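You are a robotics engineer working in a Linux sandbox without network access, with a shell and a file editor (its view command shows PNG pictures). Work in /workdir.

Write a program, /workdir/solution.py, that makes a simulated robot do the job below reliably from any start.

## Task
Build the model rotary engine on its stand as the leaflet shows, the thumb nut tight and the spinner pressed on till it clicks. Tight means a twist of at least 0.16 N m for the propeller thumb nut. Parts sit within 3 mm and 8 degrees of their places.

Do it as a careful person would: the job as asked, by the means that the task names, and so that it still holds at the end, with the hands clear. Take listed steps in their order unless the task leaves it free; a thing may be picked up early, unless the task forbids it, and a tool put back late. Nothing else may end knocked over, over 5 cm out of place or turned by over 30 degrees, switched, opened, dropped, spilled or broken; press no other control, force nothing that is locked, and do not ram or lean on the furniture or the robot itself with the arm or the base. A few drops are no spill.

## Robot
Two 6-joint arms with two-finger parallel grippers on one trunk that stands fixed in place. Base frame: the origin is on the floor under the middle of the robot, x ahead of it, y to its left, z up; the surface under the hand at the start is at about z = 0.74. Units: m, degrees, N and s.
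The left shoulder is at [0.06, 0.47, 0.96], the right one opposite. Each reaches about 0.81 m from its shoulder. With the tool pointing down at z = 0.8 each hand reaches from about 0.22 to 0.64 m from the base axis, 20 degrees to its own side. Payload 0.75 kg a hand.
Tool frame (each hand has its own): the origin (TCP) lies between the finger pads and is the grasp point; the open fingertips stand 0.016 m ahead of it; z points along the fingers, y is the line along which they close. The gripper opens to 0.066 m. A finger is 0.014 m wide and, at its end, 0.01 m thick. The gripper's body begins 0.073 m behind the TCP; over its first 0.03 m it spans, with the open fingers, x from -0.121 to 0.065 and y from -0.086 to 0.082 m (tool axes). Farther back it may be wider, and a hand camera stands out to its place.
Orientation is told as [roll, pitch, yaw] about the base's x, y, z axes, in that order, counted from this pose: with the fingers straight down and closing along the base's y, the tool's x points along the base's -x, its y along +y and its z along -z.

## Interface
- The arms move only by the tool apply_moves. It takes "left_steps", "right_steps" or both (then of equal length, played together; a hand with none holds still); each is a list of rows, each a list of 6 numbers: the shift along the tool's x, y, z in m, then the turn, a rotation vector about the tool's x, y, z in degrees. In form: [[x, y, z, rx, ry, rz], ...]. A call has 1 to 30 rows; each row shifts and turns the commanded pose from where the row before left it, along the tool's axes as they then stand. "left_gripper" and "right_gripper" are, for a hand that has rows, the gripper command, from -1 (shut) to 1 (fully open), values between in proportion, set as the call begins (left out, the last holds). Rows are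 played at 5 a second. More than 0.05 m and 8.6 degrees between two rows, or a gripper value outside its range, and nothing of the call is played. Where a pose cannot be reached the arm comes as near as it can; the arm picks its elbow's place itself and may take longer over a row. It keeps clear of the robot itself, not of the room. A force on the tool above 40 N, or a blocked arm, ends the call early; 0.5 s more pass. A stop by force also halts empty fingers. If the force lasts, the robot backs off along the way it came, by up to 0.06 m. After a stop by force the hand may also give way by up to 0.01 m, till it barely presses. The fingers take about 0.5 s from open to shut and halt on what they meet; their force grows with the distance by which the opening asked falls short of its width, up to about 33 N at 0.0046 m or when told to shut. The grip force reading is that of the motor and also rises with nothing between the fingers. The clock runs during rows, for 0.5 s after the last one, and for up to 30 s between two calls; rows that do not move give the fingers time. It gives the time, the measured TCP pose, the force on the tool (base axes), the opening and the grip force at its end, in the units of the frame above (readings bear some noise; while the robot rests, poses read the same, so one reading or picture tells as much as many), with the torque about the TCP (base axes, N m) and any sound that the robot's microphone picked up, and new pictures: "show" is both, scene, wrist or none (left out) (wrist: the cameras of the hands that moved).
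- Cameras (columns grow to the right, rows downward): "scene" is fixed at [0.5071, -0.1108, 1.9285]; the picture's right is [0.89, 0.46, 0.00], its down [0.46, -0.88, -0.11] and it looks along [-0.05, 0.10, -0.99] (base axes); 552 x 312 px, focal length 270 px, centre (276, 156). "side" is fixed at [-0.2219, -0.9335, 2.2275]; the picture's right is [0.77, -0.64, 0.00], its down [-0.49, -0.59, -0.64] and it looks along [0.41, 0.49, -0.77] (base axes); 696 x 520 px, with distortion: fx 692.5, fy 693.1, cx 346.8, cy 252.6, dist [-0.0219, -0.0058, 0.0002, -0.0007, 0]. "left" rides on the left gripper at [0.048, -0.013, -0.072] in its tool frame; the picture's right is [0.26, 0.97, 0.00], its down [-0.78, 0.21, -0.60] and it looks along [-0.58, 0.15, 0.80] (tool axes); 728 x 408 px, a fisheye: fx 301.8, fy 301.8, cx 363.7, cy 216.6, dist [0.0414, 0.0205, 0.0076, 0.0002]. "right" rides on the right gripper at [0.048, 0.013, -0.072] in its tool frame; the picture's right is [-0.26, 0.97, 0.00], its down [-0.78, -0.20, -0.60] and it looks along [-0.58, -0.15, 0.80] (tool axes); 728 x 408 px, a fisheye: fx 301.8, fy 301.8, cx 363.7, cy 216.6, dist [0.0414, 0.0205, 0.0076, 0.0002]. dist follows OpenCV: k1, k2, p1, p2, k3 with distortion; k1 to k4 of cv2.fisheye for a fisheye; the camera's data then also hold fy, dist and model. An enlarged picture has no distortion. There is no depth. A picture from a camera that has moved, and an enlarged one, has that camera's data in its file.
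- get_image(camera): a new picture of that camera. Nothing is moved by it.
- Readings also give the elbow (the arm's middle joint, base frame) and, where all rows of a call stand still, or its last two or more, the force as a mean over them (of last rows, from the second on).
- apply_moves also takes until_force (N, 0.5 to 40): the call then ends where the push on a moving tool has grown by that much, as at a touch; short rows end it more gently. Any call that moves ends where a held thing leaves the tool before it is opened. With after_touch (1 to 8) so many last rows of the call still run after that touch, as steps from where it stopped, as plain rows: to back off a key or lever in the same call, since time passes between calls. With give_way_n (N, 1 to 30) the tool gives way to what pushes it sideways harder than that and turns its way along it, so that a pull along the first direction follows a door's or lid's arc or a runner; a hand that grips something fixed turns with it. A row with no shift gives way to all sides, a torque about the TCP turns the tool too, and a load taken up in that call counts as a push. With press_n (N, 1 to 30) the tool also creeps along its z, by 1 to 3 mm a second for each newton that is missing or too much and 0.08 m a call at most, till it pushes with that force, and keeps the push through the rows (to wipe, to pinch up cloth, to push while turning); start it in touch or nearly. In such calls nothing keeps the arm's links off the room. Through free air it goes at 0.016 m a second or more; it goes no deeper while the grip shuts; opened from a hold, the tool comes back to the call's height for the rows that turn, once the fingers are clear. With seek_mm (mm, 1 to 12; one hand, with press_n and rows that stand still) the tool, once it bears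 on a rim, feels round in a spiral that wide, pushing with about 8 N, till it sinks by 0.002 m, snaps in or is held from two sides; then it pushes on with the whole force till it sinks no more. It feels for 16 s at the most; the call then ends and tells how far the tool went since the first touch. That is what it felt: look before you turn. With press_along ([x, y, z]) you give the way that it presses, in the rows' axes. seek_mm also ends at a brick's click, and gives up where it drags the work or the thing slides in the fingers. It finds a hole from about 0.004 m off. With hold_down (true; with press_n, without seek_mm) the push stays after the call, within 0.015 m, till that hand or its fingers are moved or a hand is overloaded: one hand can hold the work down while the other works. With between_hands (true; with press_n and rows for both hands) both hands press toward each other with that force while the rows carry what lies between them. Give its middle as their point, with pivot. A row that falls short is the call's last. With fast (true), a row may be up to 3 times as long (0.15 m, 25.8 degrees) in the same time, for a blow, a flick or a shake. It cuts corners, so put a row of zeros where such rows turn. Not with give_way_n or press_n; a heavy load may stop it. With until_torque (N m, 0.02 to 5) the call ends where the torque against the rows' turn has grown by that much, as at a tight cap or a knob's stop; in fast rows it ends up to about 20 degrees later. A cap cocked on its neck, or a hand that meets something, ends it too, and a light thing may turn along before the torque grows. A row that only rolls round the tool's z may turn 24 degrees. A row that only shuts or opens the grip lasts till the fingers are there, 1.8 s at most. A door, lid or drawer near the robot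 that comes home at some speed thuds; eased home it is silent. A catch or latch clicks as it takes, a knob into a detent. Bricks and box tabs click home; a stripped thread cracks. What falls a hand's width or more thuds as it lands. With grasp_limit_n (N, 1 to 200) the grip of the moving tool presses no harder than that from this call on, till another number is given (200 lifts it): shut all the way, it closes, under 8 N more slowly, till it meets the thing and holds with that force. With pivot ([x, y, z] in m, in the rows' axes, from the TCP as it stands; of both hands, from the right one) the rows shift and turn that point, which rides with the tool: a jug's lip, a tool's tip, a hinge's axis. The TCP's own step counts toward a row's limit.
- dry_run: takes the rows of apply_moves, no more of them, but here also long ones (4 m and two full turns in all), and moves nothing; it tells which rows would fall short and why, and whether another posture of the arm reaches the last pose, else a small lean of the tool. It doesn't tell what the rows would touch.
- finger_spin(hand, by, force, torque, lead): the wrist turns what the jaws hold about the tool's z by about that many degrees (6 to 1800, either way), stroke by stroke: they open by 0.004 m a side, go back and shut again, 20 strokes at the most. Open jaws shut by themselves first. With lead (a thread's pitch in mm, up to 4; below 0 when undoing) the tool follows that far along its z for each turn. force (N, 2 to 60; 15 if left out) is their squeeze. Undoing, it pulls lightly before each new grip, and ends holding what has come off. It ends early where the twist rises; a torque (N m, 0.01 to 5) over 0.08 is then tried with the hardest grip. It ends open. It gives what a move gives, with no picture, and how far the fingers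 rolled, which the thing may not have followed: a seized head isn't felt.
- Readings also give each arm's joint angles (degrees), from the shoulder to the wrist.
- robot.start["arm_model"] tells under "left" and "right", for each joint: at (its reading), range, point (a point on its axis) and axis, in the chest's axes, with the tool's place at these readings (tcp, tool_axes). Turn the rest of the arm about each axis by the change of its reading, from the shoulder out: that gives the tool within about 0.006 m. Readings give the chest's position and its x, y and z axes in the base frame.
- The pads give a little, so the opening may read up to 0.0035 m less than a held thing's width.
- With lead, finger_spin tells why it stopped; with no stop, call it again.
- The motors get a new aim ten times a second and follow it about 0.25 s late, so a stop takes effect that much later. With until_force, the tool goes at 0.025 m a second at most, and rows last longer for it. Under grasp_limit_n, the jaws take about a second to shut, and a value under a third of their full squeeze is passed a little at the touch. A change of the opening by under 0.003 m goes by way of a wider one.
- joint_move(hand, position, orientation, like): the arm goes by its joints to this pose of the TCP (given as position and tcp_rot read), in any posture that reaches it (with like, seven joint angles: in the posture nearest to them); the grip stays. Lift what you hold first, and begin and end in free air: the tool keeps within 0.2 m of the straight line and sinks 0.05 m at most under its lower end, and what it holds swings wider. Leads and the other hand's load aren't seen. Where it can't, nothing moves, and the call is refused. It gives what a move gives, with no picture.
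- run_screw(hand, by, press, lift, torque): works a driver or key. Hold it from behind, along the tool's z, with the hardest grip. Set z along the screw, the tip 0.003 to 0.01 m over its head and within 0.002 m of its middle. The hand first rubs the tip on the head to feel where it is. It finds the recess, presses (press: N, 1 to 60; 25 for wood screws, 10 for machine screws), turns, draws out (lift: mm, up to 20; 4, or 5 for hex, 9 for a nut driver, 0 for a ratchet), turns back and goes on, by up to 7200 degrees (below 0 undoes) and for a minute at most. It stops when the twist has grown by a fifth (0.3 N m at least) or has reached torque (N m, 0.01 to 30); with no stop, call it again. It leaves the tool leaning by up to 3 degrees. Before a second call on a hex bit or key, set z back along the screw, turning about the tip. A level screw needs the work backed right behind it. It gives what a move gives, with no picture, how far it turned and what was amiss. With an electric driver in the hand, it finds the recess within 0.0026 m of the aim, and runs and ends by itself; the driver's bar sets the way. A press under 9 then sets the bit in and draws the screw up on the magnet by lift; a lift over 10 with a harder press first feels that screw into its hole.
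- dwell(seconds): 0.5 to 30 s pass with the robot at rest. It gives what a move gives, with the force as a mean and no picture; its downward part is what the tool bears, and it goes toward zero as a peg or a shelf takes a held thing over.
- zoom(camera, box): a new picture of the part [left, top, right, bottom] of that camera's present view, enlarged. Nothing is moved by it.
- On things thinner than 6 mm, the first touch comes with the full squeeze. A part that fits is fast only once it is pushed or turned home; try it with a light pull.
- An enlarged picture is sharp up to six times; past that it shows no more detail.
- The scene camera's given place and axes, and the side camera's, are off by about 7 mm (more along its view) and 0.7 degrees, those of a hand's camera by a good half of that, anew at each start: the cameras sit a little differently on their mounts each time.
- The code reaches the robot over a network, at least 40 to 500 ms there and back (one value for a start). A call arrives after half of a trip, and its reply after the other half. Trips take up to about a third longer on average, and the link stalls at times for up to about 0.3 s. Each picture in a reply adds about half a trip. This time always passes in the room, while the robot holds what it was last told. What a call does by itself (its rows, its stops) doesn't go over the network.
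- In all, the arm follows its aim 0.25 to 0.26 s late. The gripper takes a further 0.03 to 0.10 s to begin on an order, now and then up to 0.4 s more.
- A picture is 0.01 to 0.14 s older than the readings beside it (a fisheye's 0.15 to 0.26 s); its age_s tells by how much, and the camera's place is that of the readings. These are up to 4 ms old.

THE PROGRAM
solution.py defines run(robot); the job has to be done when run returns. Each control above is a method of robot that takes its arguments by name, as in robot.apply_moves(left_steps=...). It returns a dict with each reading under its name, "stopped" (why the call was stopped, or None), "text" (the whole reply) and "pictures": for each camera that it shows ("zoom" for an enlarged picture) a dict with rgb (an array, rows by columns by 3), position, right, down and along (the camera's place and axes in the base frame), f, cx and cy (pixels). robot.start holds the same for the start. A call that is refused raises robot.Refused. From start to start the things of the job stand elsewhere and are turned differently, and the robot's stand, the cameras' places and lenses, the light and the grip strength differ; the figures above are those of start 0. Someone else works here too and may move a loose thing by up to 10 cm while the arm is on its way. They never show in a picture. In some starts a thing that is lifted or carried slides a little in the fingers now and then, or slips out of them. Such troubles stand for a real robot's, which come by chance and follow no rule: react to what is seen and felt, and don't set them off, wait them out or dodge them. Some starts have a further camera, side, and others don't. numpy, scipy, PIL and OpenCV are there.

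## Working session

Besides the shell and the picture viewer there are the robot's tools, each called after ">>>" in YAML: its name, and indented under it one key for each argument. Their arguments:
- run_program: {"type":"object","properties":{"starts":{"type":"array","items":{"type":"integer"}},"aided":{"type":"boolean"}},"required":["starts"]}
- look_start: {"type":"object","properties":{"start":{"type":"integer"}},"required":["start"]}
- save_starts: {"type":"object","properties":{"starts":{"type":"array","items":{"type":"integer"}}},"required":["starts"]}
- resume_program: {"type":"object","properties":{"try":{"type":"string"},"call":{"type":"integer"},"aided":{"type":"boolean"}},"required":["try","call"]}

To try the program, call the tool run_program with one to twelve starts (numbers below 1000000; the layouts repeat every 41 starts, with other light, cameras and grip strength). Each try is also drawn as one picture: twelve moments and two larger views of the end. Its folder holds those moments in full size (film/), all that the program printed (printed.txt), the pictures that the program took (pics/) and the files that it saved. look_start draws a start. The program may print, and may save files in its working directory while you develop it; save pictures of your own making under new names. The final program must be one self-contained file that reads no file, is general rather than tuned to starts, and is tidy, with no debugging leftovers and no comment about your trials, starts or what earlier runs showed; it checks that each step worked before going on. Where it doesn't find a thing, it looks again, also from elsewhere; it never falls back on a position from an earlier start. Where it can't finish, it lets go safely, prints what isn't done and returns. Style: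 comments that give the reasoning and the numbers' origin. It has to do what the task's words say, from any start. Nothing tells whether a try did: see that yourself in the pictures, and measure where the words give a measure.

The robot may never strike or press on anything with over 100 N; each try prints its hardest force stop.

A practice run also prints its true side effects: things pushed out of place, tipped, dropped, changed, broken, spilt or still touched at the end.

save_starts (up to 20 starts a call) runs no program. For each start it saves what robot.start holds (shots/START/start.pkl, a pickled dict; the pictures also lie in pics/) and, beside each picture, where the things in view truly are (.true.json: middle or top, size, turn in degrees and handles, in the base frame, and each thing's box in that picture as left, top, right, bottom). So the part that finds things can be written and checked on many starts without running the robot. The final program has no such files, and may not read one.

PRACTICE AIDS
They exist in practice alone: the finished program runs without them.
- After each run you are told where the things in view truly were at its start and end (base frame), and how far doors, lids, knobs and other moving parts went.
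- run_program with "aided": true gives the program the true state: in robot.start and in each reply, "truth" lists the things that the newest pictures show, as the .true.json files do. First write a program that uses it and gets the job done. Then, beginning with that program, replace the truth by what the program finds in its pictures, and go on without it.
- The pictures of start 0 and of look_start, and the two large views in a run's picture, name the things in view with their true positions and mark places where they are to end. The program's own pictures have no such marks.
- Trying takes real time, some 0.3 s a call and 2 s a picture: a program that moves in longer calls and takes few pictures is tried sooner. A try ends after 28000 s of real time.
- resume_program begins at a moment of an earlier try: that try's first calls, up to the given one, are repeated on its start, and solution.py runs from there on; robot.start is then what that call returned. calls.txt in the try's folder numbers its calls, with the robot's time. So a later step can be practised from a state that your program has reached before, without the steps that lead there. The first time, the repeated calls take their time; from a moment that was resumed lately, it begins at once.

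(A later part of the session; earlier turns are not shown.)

```bash
cd /workdir; cat src/j_hands.py
```

```text
from i_plan import *

# ---------------------------------------------------------------- looking round, and handling one thing


def extent(thing, margin, whole=False):
    """Points round the part of a thing that matters in a close picture."""
    if whole or thing.kind is CYLINDER:
        points = thing.cloud()[::7]
    else:
        points = apply(thing.pose, thing.kind.radius * radial(np.arange(16) * np.pi / 8) + np.arange(16)[:, None] % 2 * Z * thing.kind.height)
    return (points[:, None] + margin * np.r_[np.eye(3), -np.eye(3)]).reshape(-1, 3)


def spine(arm, q):
    """Points along an arm from its tool to its elbow."""
    here, _, joints = arm.true_chain(q)
    return np.r_[np.linspace(here[:3, 3], joints[4], 4), np.linspace(joints[4], joints[2], 4)]


class Hands:
    """Both arms at the bench. One thing is held at a time; grip is its pose in the holder's tool frame."""

    def __init__(self, robot):
        self.robot = robot
        self.arms = [Arm(robot, side, pose(Z * MAT_HEIGHT)) for side in ('right', 'left')]
        self.bench = self.holder = self.held = self.grip = None
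        self.guide = None       # the pose in which the held thing sits on a shaft or in a slot, while it does

    def other(self, arm):
        return self.arms[arm is self.arms[0]]

    @property
    def stand(self):
        return self.bench.all(STAND)[0]

    @staticmethod
    def parking(arm):
        return hand_down([0.3, np.sign(arm.shoulder[1]) * 0.47, 0.25])

    # ---- the first look round

    def survey(self):
        """Looks over the mat with each hand's camera in turn. The same pictures teach each arm its errors."""
        for arm in self.arms:
            arm.jump(arm.solve(self.parking(arm)))
        middle = None
        for _ in range(3):
            if middle is None:
                cameras = [name for name in ('scene', 'side') if name in self.robot.start['pictures']]
                middle = find_mat([self.robot.get_image(camera=name)['pictures'][name] for name in cameras])
        if middle is None:
            raise Trouble('the mat is not to be seen')
        views, stands = [], []
        for arm in self.arms:
            way, own = np.sign(arm.shoulder[1]), []
            # Swinging the hand between pictures tells the camera's seat from the joints' offsets.
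            for x, y, swing in ((-1, 2, 40), (-1, 1, -70), (-1, 0, 0), (1, 0, 30), (1, 1, -40), (1, 2, 70)):
                arm.follow(arm.line(arm.looking(middle + [0.1 * x, 0.19 * y * way, 0], 0.36, -way * swing * DEG)), learn=True, still=3)
                own.append(wide_view(arm))
                arm.sight(own[-1])
            arm.follow(arm.line(self.parking(arm)))
            if len(arm.sightings) < 4:
                raise Trouble('the %s camera does not show the grid' % arm.side)
            arm.calibrate()
            for view in own:
                arm.place(view)
            stands += Bench(middle).search(own, [STAND])
            views += own
        if len(stands) < 2:
            raise Trouble('the stand is not to be seen')
        # Each arm knows its place only up to whole squares; the stand ties the two together.
        self.arms[1].shift_frame(np.round((stands[0].middle - stands[1].middle) / GRID) * GRID * [1, 1, 0])
        for view in views:
            self.arms[view.side == 'left'].place(view)
            view.__dict__.pop('fingers', None)
        self.bench = Bench(middle, self.arms)
        self.bench.measure(views)
        self.bench.search(views)
        self.stand.placed = True
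        for view in views: show('survey', view)  #dev
        for t in self.bench.things: log(t.kind.name, t.pose[:3, 3] / MM, 'yaw %.0f tilt %.0f merit %.2f' % (heading(t.pose) / DEG, t.tilt / DEG, t.merit), level=1)  #dev

    # ---- moving about

    def go(self, arm, T, opening=None):
        """Takes a hand to a pose in free air, after sending the other one aside if it is in the way."""
        goal, other = arm.solve(T, 0), self.other(arm)
        if goal is None:
            raise Trouble('a place is out of the %s arm\'s reach' % arm.side)
        swept = np.concatenate([spine(arm, q) for q in np.linspace(arm.q, goal, 8)])
        if (norm(swept[:, None] - spine(other, other.q)).min() < 0.19 and other is not self.holder
                and norm(gap(other.tool(), self.parking(other))[:3]) > 0.05):
            self.travel(other, other.solve(self.parking(other)))
        self.travel(arm, goal, opening)

    def travel(self, arm, goal, opening=None):
        loaded = arm is self.holder
        space = Space(self.bench, arm, [self.held], self.other(arm))
        path = space.route(goal, max(arm.opening, opening or 0), apply(self.grip, self.held.kind.cloud[::3]) if loaded else None)
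        arm.follow(path, learn=True, opening=opening, still=2)
        self.check(arm)
        if np.abs(arm.q - goal).max() > 3 * DEG:        # a joint's limit on the way has reset the commanded pose
            log('  astray', (arm.q - goal) / DEG)  #dev
            arm.jump(goal)
            self.check(arm)

    def slipped(self):
        return self.holder.opening < width_of(self.held.kind) - 12 * MM

    def check(self, arm):
        if arm is self.holder and self.slipped():
            raise Trouble('the %s slipped out of the fingers' % self.held.kind.name)
        if arm.stopped:
            raise Trouble('the %s arm was stopped: %s' % (arm.side, arm.stopped))

    def shift(self, arm, by, **options):
        """A straight move nearby."""
        T = shifted(arm.tool(), by)
        arm.follow(arm.line(T, 10 * MM) or [arm.toward(T, arm.q)], **options)
        self.check(arm)

    def take_bearings(self, arm):
        """Sights the mat's grid from the present posture, since an arm's errors change with its posture."""
        grid = self.bench.middle + np.stack(np.meshgrid(*[np.arange(-size, size, 0.02) for size in MAT_SIZE / 2], 0), -1).reshape(-1, 3)
        local = apply(inv(arm.tool()), grid)
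        seen = apply(inv(arm.camera()), grid)
        pixels, size = to_pixels(arm.lens, seen), np.array(arm.lens['rgb'].shape[1::-1])
        clear = (np.all((pixels > 0) & (pixels < size), 1) & (unit(seen)[:, 2] > 0.5)
                 & ~fingers_shape(arm.opening).hides(local, arm.camera_seat()[:3, 3]))
        if clear.sum() > 30:
            middle = np.clip(np.average(pixels[clear], 0, norm(seen[clear]) ** -3), 140, size - 140)
            view, before = arm.zoom([*(middle - 140), *(middle + 140)]), arm.tool()
            ok = arm.sight(view)
            log('  bearings', arm.side, ok, gap(before, arm.tool()) / U, gap(arm.camera(), arm.sightings[-1][1]) / U, level=1); show('bearings', view)  #dev

    def face(self, arm, point, distance, lean=0.0, aside=0.0):
        """Turns a camera onto a point, from farther off where the hand would come too near to something."""
        space = Space(self.bench, arm, [self.held])
        for more in (0, 0.04, 0.08, 0.13):
            T = arm.looking(point, distance + more, 0, lean, aside)
            if T is not None and space.hand(T, FULL_OPENING) > 20 * MM:
                if norm(gap(arm.tool(), T)) > 0.03:
                    self.go(arm, T, FULL_OPENING)
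                return True
        return False

    def watch(self, worker, points, poses, load=None):
        """Sets the other hand's camera where it sees some points past the working hand, at the first of its poses.

        It keeps clear of that hand in all of them. Each camera tells least along its own line of sight,
        so the two best look square to each other. load is the held thing's shape, if that may hide the points.
        """
        arm, middle = self.other(worker), points.mean(0)
        screen = Shape().add(fingers_shape(worker.opening), poses[0]).add(BODIES[worker.side], poses[0])
        if load:
            screen.add(load, poses[0] @ self.grip)
        for part in self.bench.things:
            if part.placed and part.kind is not STAND:
                screen.add(part.kind.sketch, part.pose)
        own = unit(((poses[0] @ worker.seat)[:3, 3] - middle)[:2])
        space = Space(self.bench, arm, [self.held], more=[apply(T, HAND_CLOUDS[worker.side]) for T in [worker.tool(), *poses]])
        spines = np.concatenate([spine(worker, worker.rough(T)) for T in poses])
        options = [arm.looking(middle, distance, 0, lean * DEG, aside * DEG) for distance in (0.22, 0.28, 0.36, 0.46)
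                   for lean in (35, 50, 60, 70) for aside in (-40, -20, 0, 20, 40)]
        options = [T for T in options if T is not None]
        sight = unit(apply(inv(arm.tool()), middle) - arm.seat[:3, 3])
        options += [arm.tool()] * int(sight @ unit([0, 0, 0.085] - arm.seat[:3, 3]) > np.cos(12 * DEG))

        def cost(T):
            eye = (T @ arm.seat)[:3, 3]
            return (5 * screen.hides(points, eye, 0.0).mean() + 3 * (unit((eye - middle)[:2]) @ own) ** 2 + 5 * norm(eye - middle)
                    + 2 * unit(eye - middle)[2] ** 2 + 0.2 * min(arm.strain(T), 5) + 0.5 * (norm(gap(arm.tool(), T)) > 0.01))

        for T in sorted(options, key=cost):
            if space.hand(T, FULL_OPENING) > 25 * MM and norm(spine(arm, arm.rough(T))[:, None] - spines).min() > 0.16:
                eye = (T @ arm.seat)[:3, 3]; log('  watch', unit(eye - middle), '%.2f' % norm(eye - middle), 'own', own, 'hidden %.2f' % screen.hides(points, eye, 0.0).mean(), level=1)  #dev
                if norm(gap(arm.tool(), T)) > 0.01:
                    self.travel(arm, arm.solve(T, 0), FULL_OPENING)
                return

    # ---- one thing

    def nearest(self, point):
        return min(self.arms, key=lambda arm: norm((point - arm.shoulder)[:2]))

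    def inspect(self, thing):
        """Measures a loose thing from two sides. Returns it, or None if it is no longer there."""
        kind, views, arm = thing.kind, [], self.nearest(thing.middle)
        for aside in (-18 * DEG, 18 * DEG):
            if self.face(arm, thing.middle, 0.3 if kind is PROPELLER else 0.2, 8 * DEG, aside):
                self.take_bearings(arm)
                views.append(arm.zoom_on(extent(thing, 25 * MM, kind is PROPELLER)))
        for view in views:
            arm.place(view)
        self.bench.things.remove(thing)
        found = self.bench.search(views, [kind]) if views else []
        for view in views: show('inspect', view, *found)  #dev
        if not found:
            return None
        thing = min(found, key=lambda new: norm(new.middle - thing.middle))
        if kind is CYLINDER:
            exact = fit_cylinder(views, [thing.pose], True)
            thing.pose, thing.spread = exact.pose, exact.spread
        self.bench.search(views, [PEDESTAL, PEG])
        log(' inspect', kind.name, thing.pose[:3, 3] / MM, 'z', thing.pose[:3, 2], 'merit %.2f' % thing.merit)  #dev
        return thing

    def scan(self, kind, points, distance):
        """Looks at places on the bench from above till one more of a kind turns up."""
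        views = []
        for point in points:
            arm = self.nearest(point)
            if self.face(arm, point, distance):
                views.append(wide_view(arm))
                arm.sight(views[-1])
                show('scan', views[-1])  #dev
                found = self.bench.search(views[-3:], [kind])
                if found:
                    return found[0]
        return None

    def look_for(self, kind, thing=None):
        """Finds a loose thing afresh: where it was last seen, then round that place, then all over the mat."""
        x, y = np.meshgrid([-0.1, 0.1], [-0.36, -0.18, 0, 0.18, 0.36])
        everywhere = self.bench.middle + np.c_[x.ravel(), y.ravel(), 0 * x.ravel()]
        last = self.bench.middle if thing is None else thing.middle * [1, 1, 0]
        near = last + 0.09 * np.r_[[0 * Z], radial(np.arange(4) * 90 * DEG)] * (thing is not None)
        for points, distance in (((), 0), (near, 0.36), (sorted(everywhere, key=lambda p: norm(p - last)), 0.28)):
            thing = thing or self.scan(kind, points, distance)
            thing = thing and self.inspect(thing)
            if thing:
                return thing
        raise Trouble('the %s is nowhere to be seen' % kind.name)

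    def grasp(self, arm, thing, grasp):
        kind, way, back = thing.kind, way_out(thing.pose @ grasp), backing(thing.kind, thing.pose, grasp)
        self.go(arm, shifted(thing.pose @ grasp, back + 35 * MM * way), opening_for(kind))
        self.take_bearings(arm)
        # A last look, with the camera of the hand that grasps: the errors of that arm then cancel.
        view, before = arm.zoom_on(extent(thing, 8 * MM)), thing.pose
        thing.spread = spread_of([1.5 * MM, 1.5 * MM, 0.5 * MM], np.array([0.5, 0.5, 1]) * DEG)
        share = thing.measure(view, 3 * MM)
        log(' before', gap(before, thing.pose) / U, 'share %.2f' % share, level=1)  #dev
        show('before', view, thing)  #dev
        if share < 0.25:
            raise Trouble('the %s has been moved' % kind.name)
        T = thing.pose @ grasp
        arm.settle(shifted(T, back + (kind.height + 12 * MM) * way), 0.8 * MM, 6 * MM)
        left = arm.sink(shifted(T, back), way=way)
        self.check(arm)
        if left > 3 * MM:
            raise Trouble('the fingers do not get down beside the %s' % kind.name)
        if kind in CHORDS:
            for share in (0.6, 1):
                arm.creep(gap(arm.tool(), T)[:3] * [share, share, 0], learn=False)
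        log(' at grasp', gap(T, arm.tool()) / U, level=1)  #dev
        arm.send([], opening=0, still=4)
        log(' shut', '%.1f' % (arm.opening / MM), arm.squeeze, gap(T, arm.tool()) / U, level=1)  #dev
        self.holder, self.held, self.grip = arm, thing, inv(arm.tool()) @ thing.pose
        self.check(arm)

    def pick(self, arm, thing, grasp):
        self.grasp(arm, thing, grasp)
        self.shift(arm, 35 * MM * Z, still=2)
        # The fingers have centred the thing between them.
        self.grip = shifted(self.grip, -Y * apply(self.grip, thing.kind.middle)[1])
        self.find_grip([arm.zoom_on(extent(self.carried(), 12 * MM))], True)

    def carried(self):
        """The held thing, at the pose that the readings and the grip give."""
        self.held.pose = self.holder.tool() @ self.grip
        return self.held

    def tool_for(self, T):
        """The tool's pose that brings the held thing to a pose."""
        return T @ inv(self.grip)

    def occluders(self, view, without=None):
        """What may hide something from a view: the model so far, and the other arm's hand."""
        shapes = [(part.kind.sketch, part.pose) for part in self.bench.things if part.placed and part is not without]
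        arm = self.arms[view.side == 'right']
        return shapes + [(fingers_shape(arm.opening), arm.tool()), (BODIES[arm.side], arm.tool())]

    def find_grip(self, views, new=False):
        """Measures where the thing lies between the fingers. Says whether the pictures showed it well.

        It may have slid along the pads or tipped between them, so a poor fit leads to a wider search.
        """
        tool, kind, expected = self.holder.tool(), self.held.kind, self.carried().pose
        others = [self.occluders(view) for view in views]

        def fitted(T, reaches):
            trial = Thing(kind, T, None)
            for reach in reaches:
                trial.spread = spread_of([reach, 0.8 * MM, reach], np.array([3, 4, 2]) * DEG, tool[:3, :3])
                trial.share = np.mean([trial.measure(view, reach, hiding, kind.shape if reach < 1.1 * MM else None)
                                       for view, hiding in zip(views, others)])
            return trial

        fits = [fitted(expected, (1.5 * MM, 1 * MM)), fitted(expected, (3 * MM, 1 * MM))]
        if kind is CYLINDER and new:        # it rolls till the pads lie on two of its flats
            seeds = [expected @ spun(X * angle * DEG) for angle in range(-30, 31, 5)]
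            seeds.sort(key=lambda T: -self.held.seen(views, T, 1 * MM, CYLINDER_ENDS))
            fits += [fitted(T, (2 * MM, 1 * MM)) for T in seeds[:2]]
        if max(fit.share for fit in fits) < 0.6:
            pad = apply(tool, TIP - 4 * MM * Z)
            seeds = [pose(pad + tool[:3, :3] @ [x * MM, 0, z * MM], turn(tool[:3, 1] * angle * DEG)) @ pose(-pad) @ expected
                     for x in range(-9, 10, 3) for z in range(-6, 10, 3) for angle in range(-14, 15, 7)]
            seeds.sort(key=lambda T: -self.held.seen(views[-1:], T, 1.5 * MM))
            fits += [fitted(T, (3 * MM, 1 * MM)) for T in seeds[:4]]
        best = max(fits, key=lambda fit: fit.share)
        if best.share > 0.3:
            self.grip = inv(tool) @ best.pose
        log(' grip', gap(expected, best.pose) / U, np.array([fit.share for fit in fits]), 'opening %.1f' % (self.holder.opening / MM), 'lean %.0f' % (lean_of(inv(self.grip)) / DEG) if kind is CYLINDER else '', apply(inv(self.grip), TIP) / MM, level=1 - new)  #dev
        if new: show('grip', views[0], self.carried())  #dev
        return best.share > 0.3

    def relate(self, reference, focus, anchor):
        """Measures the held thing against a part of the model, with both hands' cameras. Says whether both showed.

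        Each picture shows both, so the arms' errors cancel. The other hand's picture is first set right by the held thing.
        """
        points = np.r_[extent(self.carried(), 10 * MM), focus]
        side, own = self.other(self.holder).zoom_on(points), self.holder.zoom_on(points)
        seen = self.find_grip([own])
        if self.align(side, self.carried(), self.held.middle):
            self.find_grip([own, side])
        views = [view.without(self.held.kind.sketch, self.carried().pose) for view in (own, side)]
        found = self.find_model(reference, views, focus.mean(0), anchor)
        for view in (side, own): show('relate', view, self.carried(), reference)  #dev
        return found and seen


    def align(self, view, thing, about, more=()):
        """Shifts a view till a thing in it lies at its known pose, and says whether that worked."""
        fit, hiding = Thing(thing.kind, thing.pose, None), self.occluders(view, thing) + list(more)
        fit.slide_to_fit([view], [hiding], np.array(square_to(unit(about - view.pose[:3, 3]))), 5 * MM)
        for reach in (1.2 * MM, 0.8 * MM):
            fit.spread = spread_of(2 * MM, (0.01 if thing.placed else 0.5) * DEG)
            share = fit.measure(view, reach, hiding, thing.kind.shape, about)
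        log('  align', view.side, (fit.middle - thing.middle) / MM, 'share %.2f' % share, level=1)  #dev
        if share > 0.35:
            view.pose = shifted(view.pose, thing.middle - fit.middle)
        view.doubt = spread_of(2 * MM * (share <= 0.35), 0)
        return share > 0.35

    def find_model(self, reference, views, about, anchor, reach=3 * MM):
        """Follows the model by one of its parts, for the stand is heavy but loose. Says whether that part showed.

        The search begins at the same anchor each time, so that one wrong fit can't lead on to a worse one.
        """
        others, fit = [self.occluders(view, reference) for view in views], Thing(reference.kind, anchor, None)
        fit.slide_to_fit(views, others, np.array([X, Y]), reach, 0.1)
        for step in (0.8 * MM, 0.6 * MM):
            fit.spread = spread_of(0.4 * MM, np.array([0.01, 0.01, 1]) * DEG)
            shares = [fit.measure(view, step, hiding, about=about) for view, hiding in zip(views, others)]
        step = gap(reference.pose, fit.pose)
        log('  model', gap(anchor, fit.pose)[[0, 1, 2, 5]] / U[[0, 1, 2, 5]], np.array(shares), level=1)  #dev
        if max(shares, default=0) < 0.4:
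            return False
        for part in self.bench.things:
            if part.placed:
                part.pose = shifted(part.pose, step[:3] * [1, 1, 0])
        reference.pose = reference.pose @ spun(Z * step[5])
        if self.held:       # the model's height is known, so a difference there is the arm's
            self.grip = inv(self.holder.tool()) @ shifted(self.carried().pose, -Z * step[2])
        return True

    def look_round(self, points):
        """Two pictures of some points of the model, slantwise and from different sides."""
        views, arm = [], self.nearest(self.stand.middle)
        for aside in (-25 * DEG, 25 * DEG):
            if self.face(arm, points.mean(0), 0.27, 40 * DEG, aside):
                self.take_bearings(arm)
                views.append(arm.zoom_on(points))
        return views

    def find_stand(self):
        """Measures the stand anew with empty hands, and searches the mat for it if it has been moved far."""
        for far in (False, True):
            stand = self.stand
            if far:
                arm, views = self.nearest(stand.middle), []
                for aside in (-15 * DEG, 15 * DEG):
                    if self.face(arm, stand.middle, 0.45, 0, aside):
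                        views.append(wide_view(arm))
                for moved in Bench(self.bench.middle).search(views, [STAND]):
                    turned = wrap(heading(moved.pose) - heading(stand.pose), 120 * DEG)
                    change = pose(moved.pose[:3, 3] * [1, 1, 0]) @ spun(Z * turned) @ pose(-stand.pose[:3, 3] * [1, 1, 0])
                    for part in self.bench.things:
                        part.pose = change @ part.pose if part.placed else part.pose
            views = self.look_round(np.r_[extent(stand, 10 * MM), [stand.middle + Z * SHAFT_TOP * MM]])
            found = self.find_model(stand, views, stand.middle + 80 * MM * Z, stand.pose, 8 * MM)
            for view in views: show('stand', view, stand)  #dev
            if found:
                return
        raise Trouble('the stand is not to be seen')

    def let_go(self, T):
        """Opens, takes the hand clear, and notes the thing as lying at a pose."""
        arm, thing = self.holder, self.held
        back = backing(thing.kind, self.carried().pose, inv(self.grip))
        arm.follow([arm.q], opening=opening_for(thing.kind), still=3)
        thing.pose, self.holder, self.held, self.guide = T, None, None, None
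        if thing.kind in CHORDS:
            self.shift(arm, back + 1 * MM * Z, still=1)
        self.shift(arm, 30 * MM * way_out(arm.tool()))

    def recover(self):
        """After a mishap: lifts the hands clear, and lays what is still held on the mat."""
        for arm in self.arms:
            arm.send([])
            if arm is self.holder and self.slipped():
                self.carried().pose[2, 3] = 0
                self.holder = self.held = self.guide = None
            if arm is self.holder and self.guide is not None:
                clear = (SHAFT_TOP + 10) * MM if self.held.kind is not CYLINDER else CRANKCASE.seat + 45 * MM
                path = arm.line(self.tool_for(shifted(self.guide, Z * (clear - self.guide[2, 3]))), 6 * MM)
                arm.follow(path or [arm.q], still=2)
                self.guide = None
            lowest = (self.carried().cloud() if arm is self.holder else apply(arm.tool(), TIP[None]))[:, 2].min()
            near = norm((arm.tool()[:2, 3] - self.stand.pose[:2, 3])) < 0.12
            rise = min((SHAFT_TOP + 10 if near else 40) * MM - lowest, 60 * MM)
            if rise > 0:
                way = Z if arm is self.holder else way_out(arm.tool())
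                arm.follow([arm.toward(shifted(arm.tool(), by * way), arm.q) for by in np.linspace(0, rise, 7)[1:]], still=2)
            arm.jump(arm.aim.clip(arm.low, arm.high))
        if self.holder:
            self.find_grip([self.holder.zoom_on(extent(self.carried(), 15 * MM))], True)
            self.put_down()

    def put_down(self, wanted=()):
        """Lays the held thing on a free spot, from which one of the moves wanted is easy."""
        arm, thing = self.holder, self.carried()
        move = choose(self.bench, [arm], thing, spots(self.bench, thing, wanted), inv(self.grip), limit=80)
        if move is None:
            raise Trouble('there is no free spot for the %s' % thing.kind.name)
        self.go(arm, self.tool_for(shifted(move.goal.pose, 28 * MM * Z)))
        self.take_bearings(arm)
        self.find_grip([arm.zoom_on(extent(self.carried(), 12 * MM))])
        arm.settle(self.tool_for(shifted(move.goal.pose, 14 * MM * Z)), 2 * MM, 4 * MM, 2 * DEG)
        arm.sink(self.tool_for(move.goal.pose), 5 * MM, 0.3 * MM)
        self.check(arm)
        log(' put down', gap(move.goal.seat, self.carried().pose) / U)  #dev
        self.let_go(move.goal.seat)

    def move_aside(self, thing):
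        thing = self.look_for(thing.kind, thing)
        move = choose(self.bench, self.arms, thing, spots(self.bench, thing))
        if move is None:
            raise Trouble('the %s is in the way and can\'t be moved' % thing.kind.name)
        self.pick(move.arm, thing, move.grasp)
        self.put_down()

    def fetch(self, kind, thing, goals):
        """Takes a thing in a grasp that reaches one of the goals, and returns that goal.

        Where no grasp serves both ends well, the thing is first laid elsewhere, or otherwise, on the mat.
        """
        for _ in range(8):
            thing = self.look_for(kind, thing)
            upper = self.bench.lying_on(thing)
            if upper:
                self.move_aside(upper)
                continue
            move, relay = choose(self.bench, self.arms, thing, goals), None
            wanted = functools.cache(lambda: [move for arm in self.arms
                                              if (move := choose(self.bench, [arm], thing, goals, picking=False))])
            if (move is None or move.cost > 6) and wanted():
                relay = choose(self.bench, self.arms, thing, spots(self.bench, thing, wanted()),
                               limit=move.cost - 3 if move else 60)
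            if not (move or relay):
                neighbour = self.bench.nearest_to(thing)
                if neighbour is None:
                    raise Trouble('no hand can take the %s as it lies' % kind.name)
                self.move_aside(neighbour)
                continue
            self.pick((relay or move).arm, thing, (relay or move).grasp)
            move = None if relay else choose(self.bench, [self.holder], thing, goals, inv(self.grip))
            if move:
                return move.goal
            self.bench.setbacks += not relay
            self.put_down(wanted())
        raise Trouble('no grasp brings the %s to its place' % kind.name)
```

```bash
cd /workdir; cat src/i_plan.py
```

```text
from h_bench import *

# ---------------------------------------------------------------- keeping clear, and choosing grasps

HAND_CLOUDS = {side: Shape().add(body).add(fingers_shape(FULL_OPENING)).cloud(10 * MM) for side, body in BODIES.items()}
FINGER_CORNERS = np.concatenate([solid[3] for solid in FINGER.solids])
BODY_CORNERS = {side: np.concatenate([solid[3] for solid in body.solids]) for side, body in BODIES.items()}


class Space:
    """What an arm must keep clear of: the bench, the things on it, and maybe the other hand."""

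    def __init__(self, bench, arm, without=(), other=None, more=()):
        self.bench, self.arm = bench, arm
        clouds = [thing.cloud() for thing in bench.things if thing not in without] + list(more)
        self.points = np.concatenate(clouds + ([apply(other.tool(), HAND_CLOUDS[other.side])] if other else [[Z * 9]]))
        self.tree = cKDTree(self.points)

    def hand(self, T, opening):
        """The hand's clearance. Body and forearm are known less exactly than the fingers and get a margin."""
        local = apply(inv(T), self.points)
        local = local[np.all(np.abs(local - [-0.03, 0, -0.1]) < [0.125, 0.11, 0.15], 1)]
        folded = np.c_[local[:, 0], np.abs(local[:, 1]) - opening / 2, local[:, 2]]
        fingers, body = fingertips(T, opening), apply(T, BODY_CORNERS[self.arm.side])
        wrist = apply(T, -0.2 * Z)
        forearm = wrist + np.outer([0, 0.05, 0.1], unit(self.arm.shoulder + 0.25 * Z - wrist))
        return min(FINGER.distances(folded).min(initial=0.03), self.bench.headroom(fingers).min(),
                   BODIES[self.arm.side].distances(local).min(initial=0.03) - 3 * MM,
                   self.bench.headroom(body).min() - 6 * MM, self.tree.query(forearm)[0].min() - 0.045,
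                   norm((body - self.arm.shoulder)[:, :2]).min() - 0.11)

    def load(self, points):
        return min(self.tree.query(points, distance_upper_bound=0.05)[0].min(), self.bench.headroom(points).min())

    def route(self, goal, opening, load=None, margin=22 * MM):
        """Joint angles that swing the hand to a goal, lifted just enough over whatever stands between.

        load is the points of a held thing in the tool's frame.
        """
        arm = self.arm
        ends = arm.tool(), arm.tool(goal)
        count = int(max(2, norm(gap(*ends)[:3]) / (15 * MM), np.abs(goal - arm.q).max() / (4 * DEG)))
        shares = np.linspace(0, 1, count + 1)
        swing = [arm.q + (goal - arm.q) * share for share in shares]
        poses = [arm.tool(q) for q in swing]
        heights, way = np.array([T[2, 3] for T in ends]), norm(gap(*ends)[:2])
        for T, share in zip(poses, shares):
            T[2, 3] = heights @ [1 - share, share]
            if load is not None:        # a part is carried low, so that it doesn't fall far if it slips
                T[2, 3] = min(T[2, 3], max(heights.min(), *(heights - 1.2 * way * np.array([share, 1 - share]))))

        def clearance(q):
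            T = arm.tool(q)
            points = apply(T, TIP[None] if load is None else load)
            # Loose things may have been moved, so the route also stays above any of them, known or not.
            return min(self.hand(T, opening), self.load(points), points[:, 2].min() - 22 * MM)

        def lifted(i, lift):
            # What this much lift doesn't clear is the leaflet, so from there on the hand also draws back.
            return arm.toward(shifted(poses[i], min(lift, 0.22) * Z - max(lift - 0.22, 0) * X), swing[i])

        # Near its ends a route need be no clearer than they are.
        places = np.array([T[:3, 3] for T in poses])
        needed = np.min([np.full(count + 1, margin)] + [clearance(swing[i]) - 2 * MM + 0.7 * norm(places - places[i])
                                                        for i in (0, -1)], 0)
        lifts, checked = np.zeros(count + 1), np.full(count + 1, -1.0)
        apart = np.abs(np.arange(count + 1) - np.arange(count + 1)[:, None])
        while np.any(lifts > checked + MM):
            for i in np.nonzero(lifts > checked + MM)[0]:
                while clearance(lifted(i, lifts[i])) < needed[i]:
                    lifts[i] += 15 * MM
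                    if lifts[i] > 0.35:
                        raise Trouble('there is no free way for the %s hand' % arm.side)
                checked[i] = lifts[i]
            lifts = (lifts - 15 * MM * apart).max(1)
        # The arm trails its aim and cuts corners, so it rises a step early.
        lifts = np.maximum(lifts, (lifts - 15 * MM * np.maximum(apart - 1, 0)).max(1))
        rise, fall = (np.arange(0, lift, 20 * MM)[1:] for lift in lifts[[0, -1]])
        over = [lifted(i, lifts[i]) for i in range(count + 1)]
        return ([lifted(0, lift) for lift in rise] + over[:1] * (2 if len(rise) else 1) + over[1:-1][1::2 if load is None else 1]
                + over[-1:] * (2 if len(fall) else 1) + [lifted(count, lift) for lift in fall[::-1]] + [goal])


def gripping(tip, axes):
    """The tool's pose with the middle of its fingertips at a point."""
    return pose(tip - axes @ TIP, axes)


def way_out(T):
    """The direction in which open fingers leave a thing: as near to straight up as their plane allows."""
    return unit(Z - T[:3, 1] * T[2, 1])


# Crankcase and cover are no narrower than the opening, so they are taken this far off their middle.
CHORDS = {CRANKCASE: 9 * MM, COVER: 5 * MM}
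WIDTHS = {CYLINDER: 20.6 * MM, CRANKCASE: 64 * MM, COVER: 64 * MM}


def backing(kind, T, grasp):
    """At a chord the fingers have no room to spare, so they come down farther out, by this shift, and slide in."""
    return T[:3, :3] @ unit(apply(grasp, TIP) * [1, 1, 0]) * (17 * MM - CHORDS[kind]) if kind in CHORDS else 0 * Z


def width_of(kind):
    return WIDTHS.get(kind, 2 * kind.radius)


def opening_for(kind):
    return min(width_of(kind) + (8 if kind is CYLINDER else 11) * MM, FULL_OPENING)


@functools.cache
def grasps_of(kind):
    """All ways to hold a kind, as tool poses in its frame: before the fingers shut, and after. And their costs."""
    found = []
    if kind is CYLINDER:
        for along, depth, pitch, aside, flip in itertools.product((30, 40, 24), (5.5, 3), np.arange(-45, 46, 7.5),
                                                                  np.arange(-135, 136, 7.5), (0, np.pi)):
            R = turn(X * aside * DEG) @ turn(Y * pitch * DEG) @ HAND_DOWN @ turn(Z * flip)
            T, off = gripping((X * along + R[:, 2] * depth) * MM, R), wrap(aside, 45)
            if abs(off) < 20:       # the barrel has eight sides, and rolls till the pads lie on two of them
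                found.append((T, spun(-X * off * DEG) @ T, (along != 30) + (depth < 5) + (pitch / 35) ** 2 + (off / 8) ** 2))
    else:
        # The fingertips stay above spokes; beside the thin washer they go as low as its pedestal lets them.
        clear = {INTAKE: 7, PUSH_RODS: 4.5, WASHER: -1.8, NUT: 4.5}.get(kind, 1.5) * MM
        # Seen from a flat of the nine-sided parts, the flanks at the chord are within 10 degrees of parallel.
        yaws = NINTHS + np.pi if kind in CHORDS else np.arange(0, 360, 10) * DEG
        below = -np.arange(6, 36, 3)[:, None] * MM * Z
        for yaw, pitch, flip, higher in itertools.product(yaws, np.arange(0, 51, 5) * DEG, (0, np.pi), (0, 2.7 * MM)):
            R = turn(Z * yaw) @ turn(-Y * pitch) @ HAND_DOWN @ turn(Z * flip)
            ahead = -CHORDS[kind] - TIP_WIDTH / 2 * np.cos(pitch) if kind in CHORDS else 6 * MM * np.sin(pitch)
            T = gripping(ahead * radial(yaw) + Z * (clear + higher + TIP_WIDTH / 2 * np.sin(pitch)), R)
            # The hand's own camera should see the shaft past a pipe or a blade.
            hidden = kind.sketch.hides(below, apply(T, EYE), 3 * MM).mean() if kind in (INTAKE, PROPELLER) else 0
            found.append((T, T, (pitch / (45 * DEG)) ** 2 + 0.5 * (flip > 0) + 2 * (higher > 0) + hidden))
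    return tuple(map(np.array, zip(*found)))


class Goal:
    """Where a thing may be let go, what that choice costs, and from how high it comes down to there.

    seat is where it then comes to rest. A goal on the bench has the arm and grasp that are to take it on, if any.
    """

    def __init__(self, T, cost=0.0, rise=30 * MM, seat=None, on_bench=False, then=None):
        self.pose, self.cost, self.rise, self.seat = T, cost, rise, T if seat is None else seat
        self.on_bench, self.then = on_bench, then


Move = collections.namedtuple('Move', 'cost arm grasp goal')


def crossing(arm, poses):
    """A cost for a hand that leans toward the other arm, whose camera is to watch from there."""
    toward_other = unit((arm.shoulder * [1, -1, 1] - poses[..., :3, 3])[..., :2])
    return (np.maximum(-np.sum(poses[..., :2, 2] * toward_other, -1) - 0.1, 0) / 0.2) ** 2


def slant(poses, most=0.45):
    """A cost for fingers that close on a slant above the bench, where the lower one has no room."""
    sine = np.abs(poses[..., 2, 1])
    return np.where((sine < most) & (poses[..., 2, 2] < -0.4), (sine / 0.35) ** 2, np.inf)


def fingertips(T, opening):
    tips = FINGER_CORNERS + Y * opening / 2
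    return apply(T, np.r_[tips, tips * [1, -1, 1]])


def choose(bench, arms, thing, goals, held=None, picking=True, limit=30.0):
    """The cheapest move of a thing to a goal with both ends in reach and clear; None if there is none.

    held is the grasp already made, if any; picking False leaves aside how the thing lies now.
    """
    kind, opening = thing.kind, opening_for(thing.kind)
    open_grasps, grasps, costs = grasps_of(kind) if held is None else (held[None], held[None], np.zeros(1))
    if kind is CYLINDER and not picking and held is None:
        costs = costs + 2 * np.abs(lean_of(grasps)) / (45 * DEG)        # it would have to be rolled on the mat first
    picking, options = picking and held is None, []
    costs = costs + bench.whim * np.random.default_rng(bench.setbacks).random(len(costs))
    for a, arm in enumerate(arms):
        first = costs + (arm.strain(thing.pose @ open_grasps) + slant(thing.pose @ open_grasps) if picking else 0)
        usable = np.nonzero(first < limit)[0]
        for m, goal in enumerate(goals):
            places = goal.pose @ grasps[usable]
            total = first[usable] + goal.cost + (slant(places, 0.76) if goal.on_bench else crossing(arm, places))
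            keep = total < limit
            places, total = places[keep], total[keep] + arm.strain(places[keep])
            places[:, 2, 3] += goal.rise
            total += arm.strain(places)
            options.append(np.c_[total, np.tile([a, m], (len(total), 1)), usable[keep]][total < limit])
    options = np.concatenate(options + [np.zeros((0, 4))])
    # Of the thing itself, only spokes and blades are in the hand's way.
    outer = thing.cloud()[(norm(kind.cloud[:, :2]) > kind.radius + 5 * MM) & (kind is not CYLINDER)]
    spaces, known = {arm: Space(bench, arm, [thing], more=[outer] * picking) for arm in bench.arms}, {}

    def room(arm, place, grasp, rise=0):
        """The hand's least clearance on its way to a grasp, as far as that matters."""
        T = place @ grasp
        key = arm, rise, tuple(np.round(T[:3].ravel(), 3))
        if key not in known:
            known[key] = np.inf
            for by in (0 * Z, *(backing(kind, place, grasp) + np.outer([0, 12, 30], MM * way_out(T)))[kind not in CHORDS:],
                       *np.outer(np.arange(1, 4) / 3, rise * Z)[:3 * bool(rise)]):
                if known[key] > -2 * MM:
                    known[key] = min(known[key], spaces[arm].hand(shifted(T, by), opening))
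        return known[key]

    best = None
    for cost, *index in options[np.argsort(options[:, 0])]:
        if best and cost >= best.cost or len(known) > 3000:
            break
        arm, goal, number = arms[int(index[0])], copy.copy(goals[int(index[1])]), int(index[2])
        if (picking and room(arm, thing.pose, open_grasps[number]) < 0.5 * MM
                or goal.then and room(goal.then.arm, goal.seat, goal.then.grasp) < 0.5 * MM):
            continue
        if goal.on_bench:       # a slanting hand lets go a few millimetres up, for its lower finger's sake
            lowest = fingertips(goal.pose @ grasps[number], opening)[:, 2].min()
            goal.pose = shifted(goal.pose, Z * max(1.2 * MM - lowest, 0))
        left = room(arm, goal.pose, grasps[number], goal.rise)
        if left > (0.3 * MM if held is None else -1.5 * MM):
            # The grasp will turn out a little otherwise than planned, so a close fit at the model costs more.
            cost += 0 if goal.on_bench else 1.5 * max(2.5 - left / MM, 0)
            if best is None or cost < best.cost:
                best = Move(cost, arm, open_grasps[number], goal)
    if best: log('  choose', kind.name, best.arm.side, 'cost %.1f' % best.cost, 'lean %.0f' % (lean_of(best.grasp) / DEG) * (kind is CYLINDER), 'z', best.grasp[:3, 2], 'tip', np.round(apply(best.grasp, TIP) / MM), 'at', np.round(best.goal.pose[:3, 3] / MM), 'roll %.0f' % (roll_of(best.goal.pose) / DEG), len(known), level=1 + (not picking and held is None or limit == 8))  #dev
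    return best


def roll_of(T):
    """How far a lying cylinder is rolled from having its post up."""
    return np.arctan2(T[..., 2, 1], T[..., 2, 2])


def spots(bench, thing, wanted=(), count=200):
    """Goals on free parts of the mat, the cheaper the nearer they bring a thing to one of the moves wanted."""
    kind = thing.kind
    others = cKDTree(np.concatenate([other.cloud()[:, :2] for other in bench.things if other is not thing]))
    x, y = np.meshgrid(*[np.arange(0.025 - size, size - 0.02, 0.02) for size in MAT_SIZE / 2])
    places = bench.middle + np.c_[x.ravel(), y.ravel(), 0 * x.ravel()]
    # Spokes and blades may overhang the mat, but not the hub.
    hub = 28 * MM if kind is CYLINDER else kind.radius
    places = places[(others.query(places[:, :2])[0] > min(kind.radius, 20 * MM) + 15 * MM) & bench.on_mat(places, hub + 4 * MM)]
    outline = kind.cloud[np.unique(np.floor(kind.cloud[:, :2] / (6 * MM)), axis=0, return_index=True)[1]] - kind.middle
    poses, costs = [], []
    # A cylinder rests on any flat of its eight-sided barrel.
    for roll in np.arange(-90, 91, 45) * DEG if kind is CYLINDER else [0]:
        for yaw in np.arange(0, 360, 30 if kind.fold < 2 else 15) * DEG:
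            R = turn(Z * yaw) @ turn(X * roll)
            points = places[:, None] + outline @ R.T + Z * (kind.height if kind is CYLINDER else kind.height / 2)
            room = others.query(points[..., :2], distance_upper_bound=0.04)[0].min(1).clip(0, 0.04)
            free = (room > 8 * MM) & (bench.headroom(points + 10 * MM * (X + Z)).min(1) > 0)
            for place, gap_left in zip(places[free], room[free]):
                poses.append(pose(place - R @ kind.middle + Z * (kind.height if kind is CYLINDER else kind.height / 2), R))
                costs.append(2 * (1 - gap_left / 0.04) ** 2 + 2 * norm(place - thing.middle))
    if not poses:
        return []
    poses, costs = np.array(poses), np.array(costs)
    direct = np.array([move.arm.strain(poses @ move.grasp) + slant(poses @ move.grasp) for move in wanted] or [0 * costs])
    onward = direct + np.array([[move.cost] for move in wanted] or 0)
    if wanted and kind is CYLINDER:
        # Where one step is not enough, each 45 degrees of roll needs another, and so does the other hand's side.
        onward = np.minimum(onward, [move.cost + 10 + 8 * np.abs(roll_of(poses) + lean_of(move.grasp)) / (45 * DEG)
                                     + 10 * np.maximum(norm((poses[:, :3, 3] - move.arm.shoulder)[:, :2]) - 0.5, 0) for move in wanted])
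    costs = costs + onward.min(0)
    # Each roll and each stretch of the mat keeps its share, since the cheapest may be out of the first arm's reach.
    groups = np.round(roll_of(poses) / (45 * DEG)) * 100 + np.floor((poses[:, 1, 3] - bench.middle[1]) / 0.11)
    rank = np.zeros(len(poses))
    for group in np.unique(groups):
        members = np.nonzero(groups == group)[0]
        rank[members[np.argsort(costs[members])]] = np.arange(len(members))
    goals = []
    for i in np.argsort(costs + 1.5 * rank)[:count]:
        next_move = np.argmin(onward[:, i])
        then = wanted[next_move] if wanted and direct[next_move, i] < 10 else None
        goals.append(Goal(shifted(poses[i], 0.5 * MM * Z), costs[i], 25 * MM, poses[i], True, then))
    return goals


def lean_of(grasp):
    """How far a grasp is rolled about a cylinder's axis."""
    return np.arctan2(grasp[..., 1, 2], -grasp[..., 2, 2])


def seats_on_shaft(stand, kind):
    """The places of a disc. Where the hand would meet the shaft, it may slide the last bit by itself."""
    goals = []
    for yaw in NINTHS[::3] if kind.fold == 3 else np.arange(0, 360, 10) * DEG:
        seat = stand.pose @ pose(Z * kind.seat, turn(Z * yaw))
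        for slide in np.array([0, 4, 8, 16, 28]) * MM:
            if slide < 5 * MM or kind.seat + slide < (ROD_TOP - 15) * MM:
                goals.append(Goal(shifted(seat, Z * slide), slide / (5 * MM), (SHAFT_TOP + 12) * MM - kind.seat - slide, seat))
    return goals


def slot_pose(crankcase, slot):
    """A cylinder's place: its flange in the middle of the slot's play, and on the slot's floor."""
    return crankcase @ spun(Z * NINTHS[slot]) @ pose(np.array([25.05, 0, 12]) * MM)


def slot_goal(crankcase, slot):
    return Goal(slot_pose(crankcase.pose, slot), 0, 24 * MM)


def slot_order(bench, arms, crankcase):
    """The order in which to fill the slots: a hand that must lean sideways needs the slot on that side still empty."""
    model, spare = [thing for thing in bench.things if thing.placed], Thing(CYLINDER, pose(Z), None)

    @functools.cache
    def cost(slot, before, after):
        if not (before and after) and cost(slot, True, True) < 1.5:
            return cost(slot, True, True)
        trial = copy.copy(bench)
        trial.things = model + [Thing(CYLINDER, slot_pose(crankcase.pose, (slot + step) % 9), None)
                                for step, filled in ((-1, before), (1, after), (-2, before), (2, after)) if filled]
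        move = choose(trial, arms, spare, [slot_goal(crankcase, slot)], picking=False)
        return move.cost if move else 100

    # later[i] says that slot i comes after slot i - 1; round the circle they can't all agree.
    later = min((later for later in itertools.product((False, True), repeat=9) if 0 < sum(later) < 9),
                key=lambda later: sum(cost(i, later[i], not later[(i + 1) % 9]) for i in range(9)))
    order = []
    while len(order) < 9:
        ready = [i for i in range(9) if i not in order and (not later[i] or (i - 1) % 9 in order)
                 and (later[(i + 1) % 9] or (i + 1) % 9 in order)]
        order.append(max(ready, key=lambda i: cost(i, True, True)))
    log('slots', [(i, round(heading(slot_pose(crankcase.pose, i)) / DEG), round(cost(i, later[i], not later[(i + 1) % 9]), 1)) for i in order])  #dev
    return order
```

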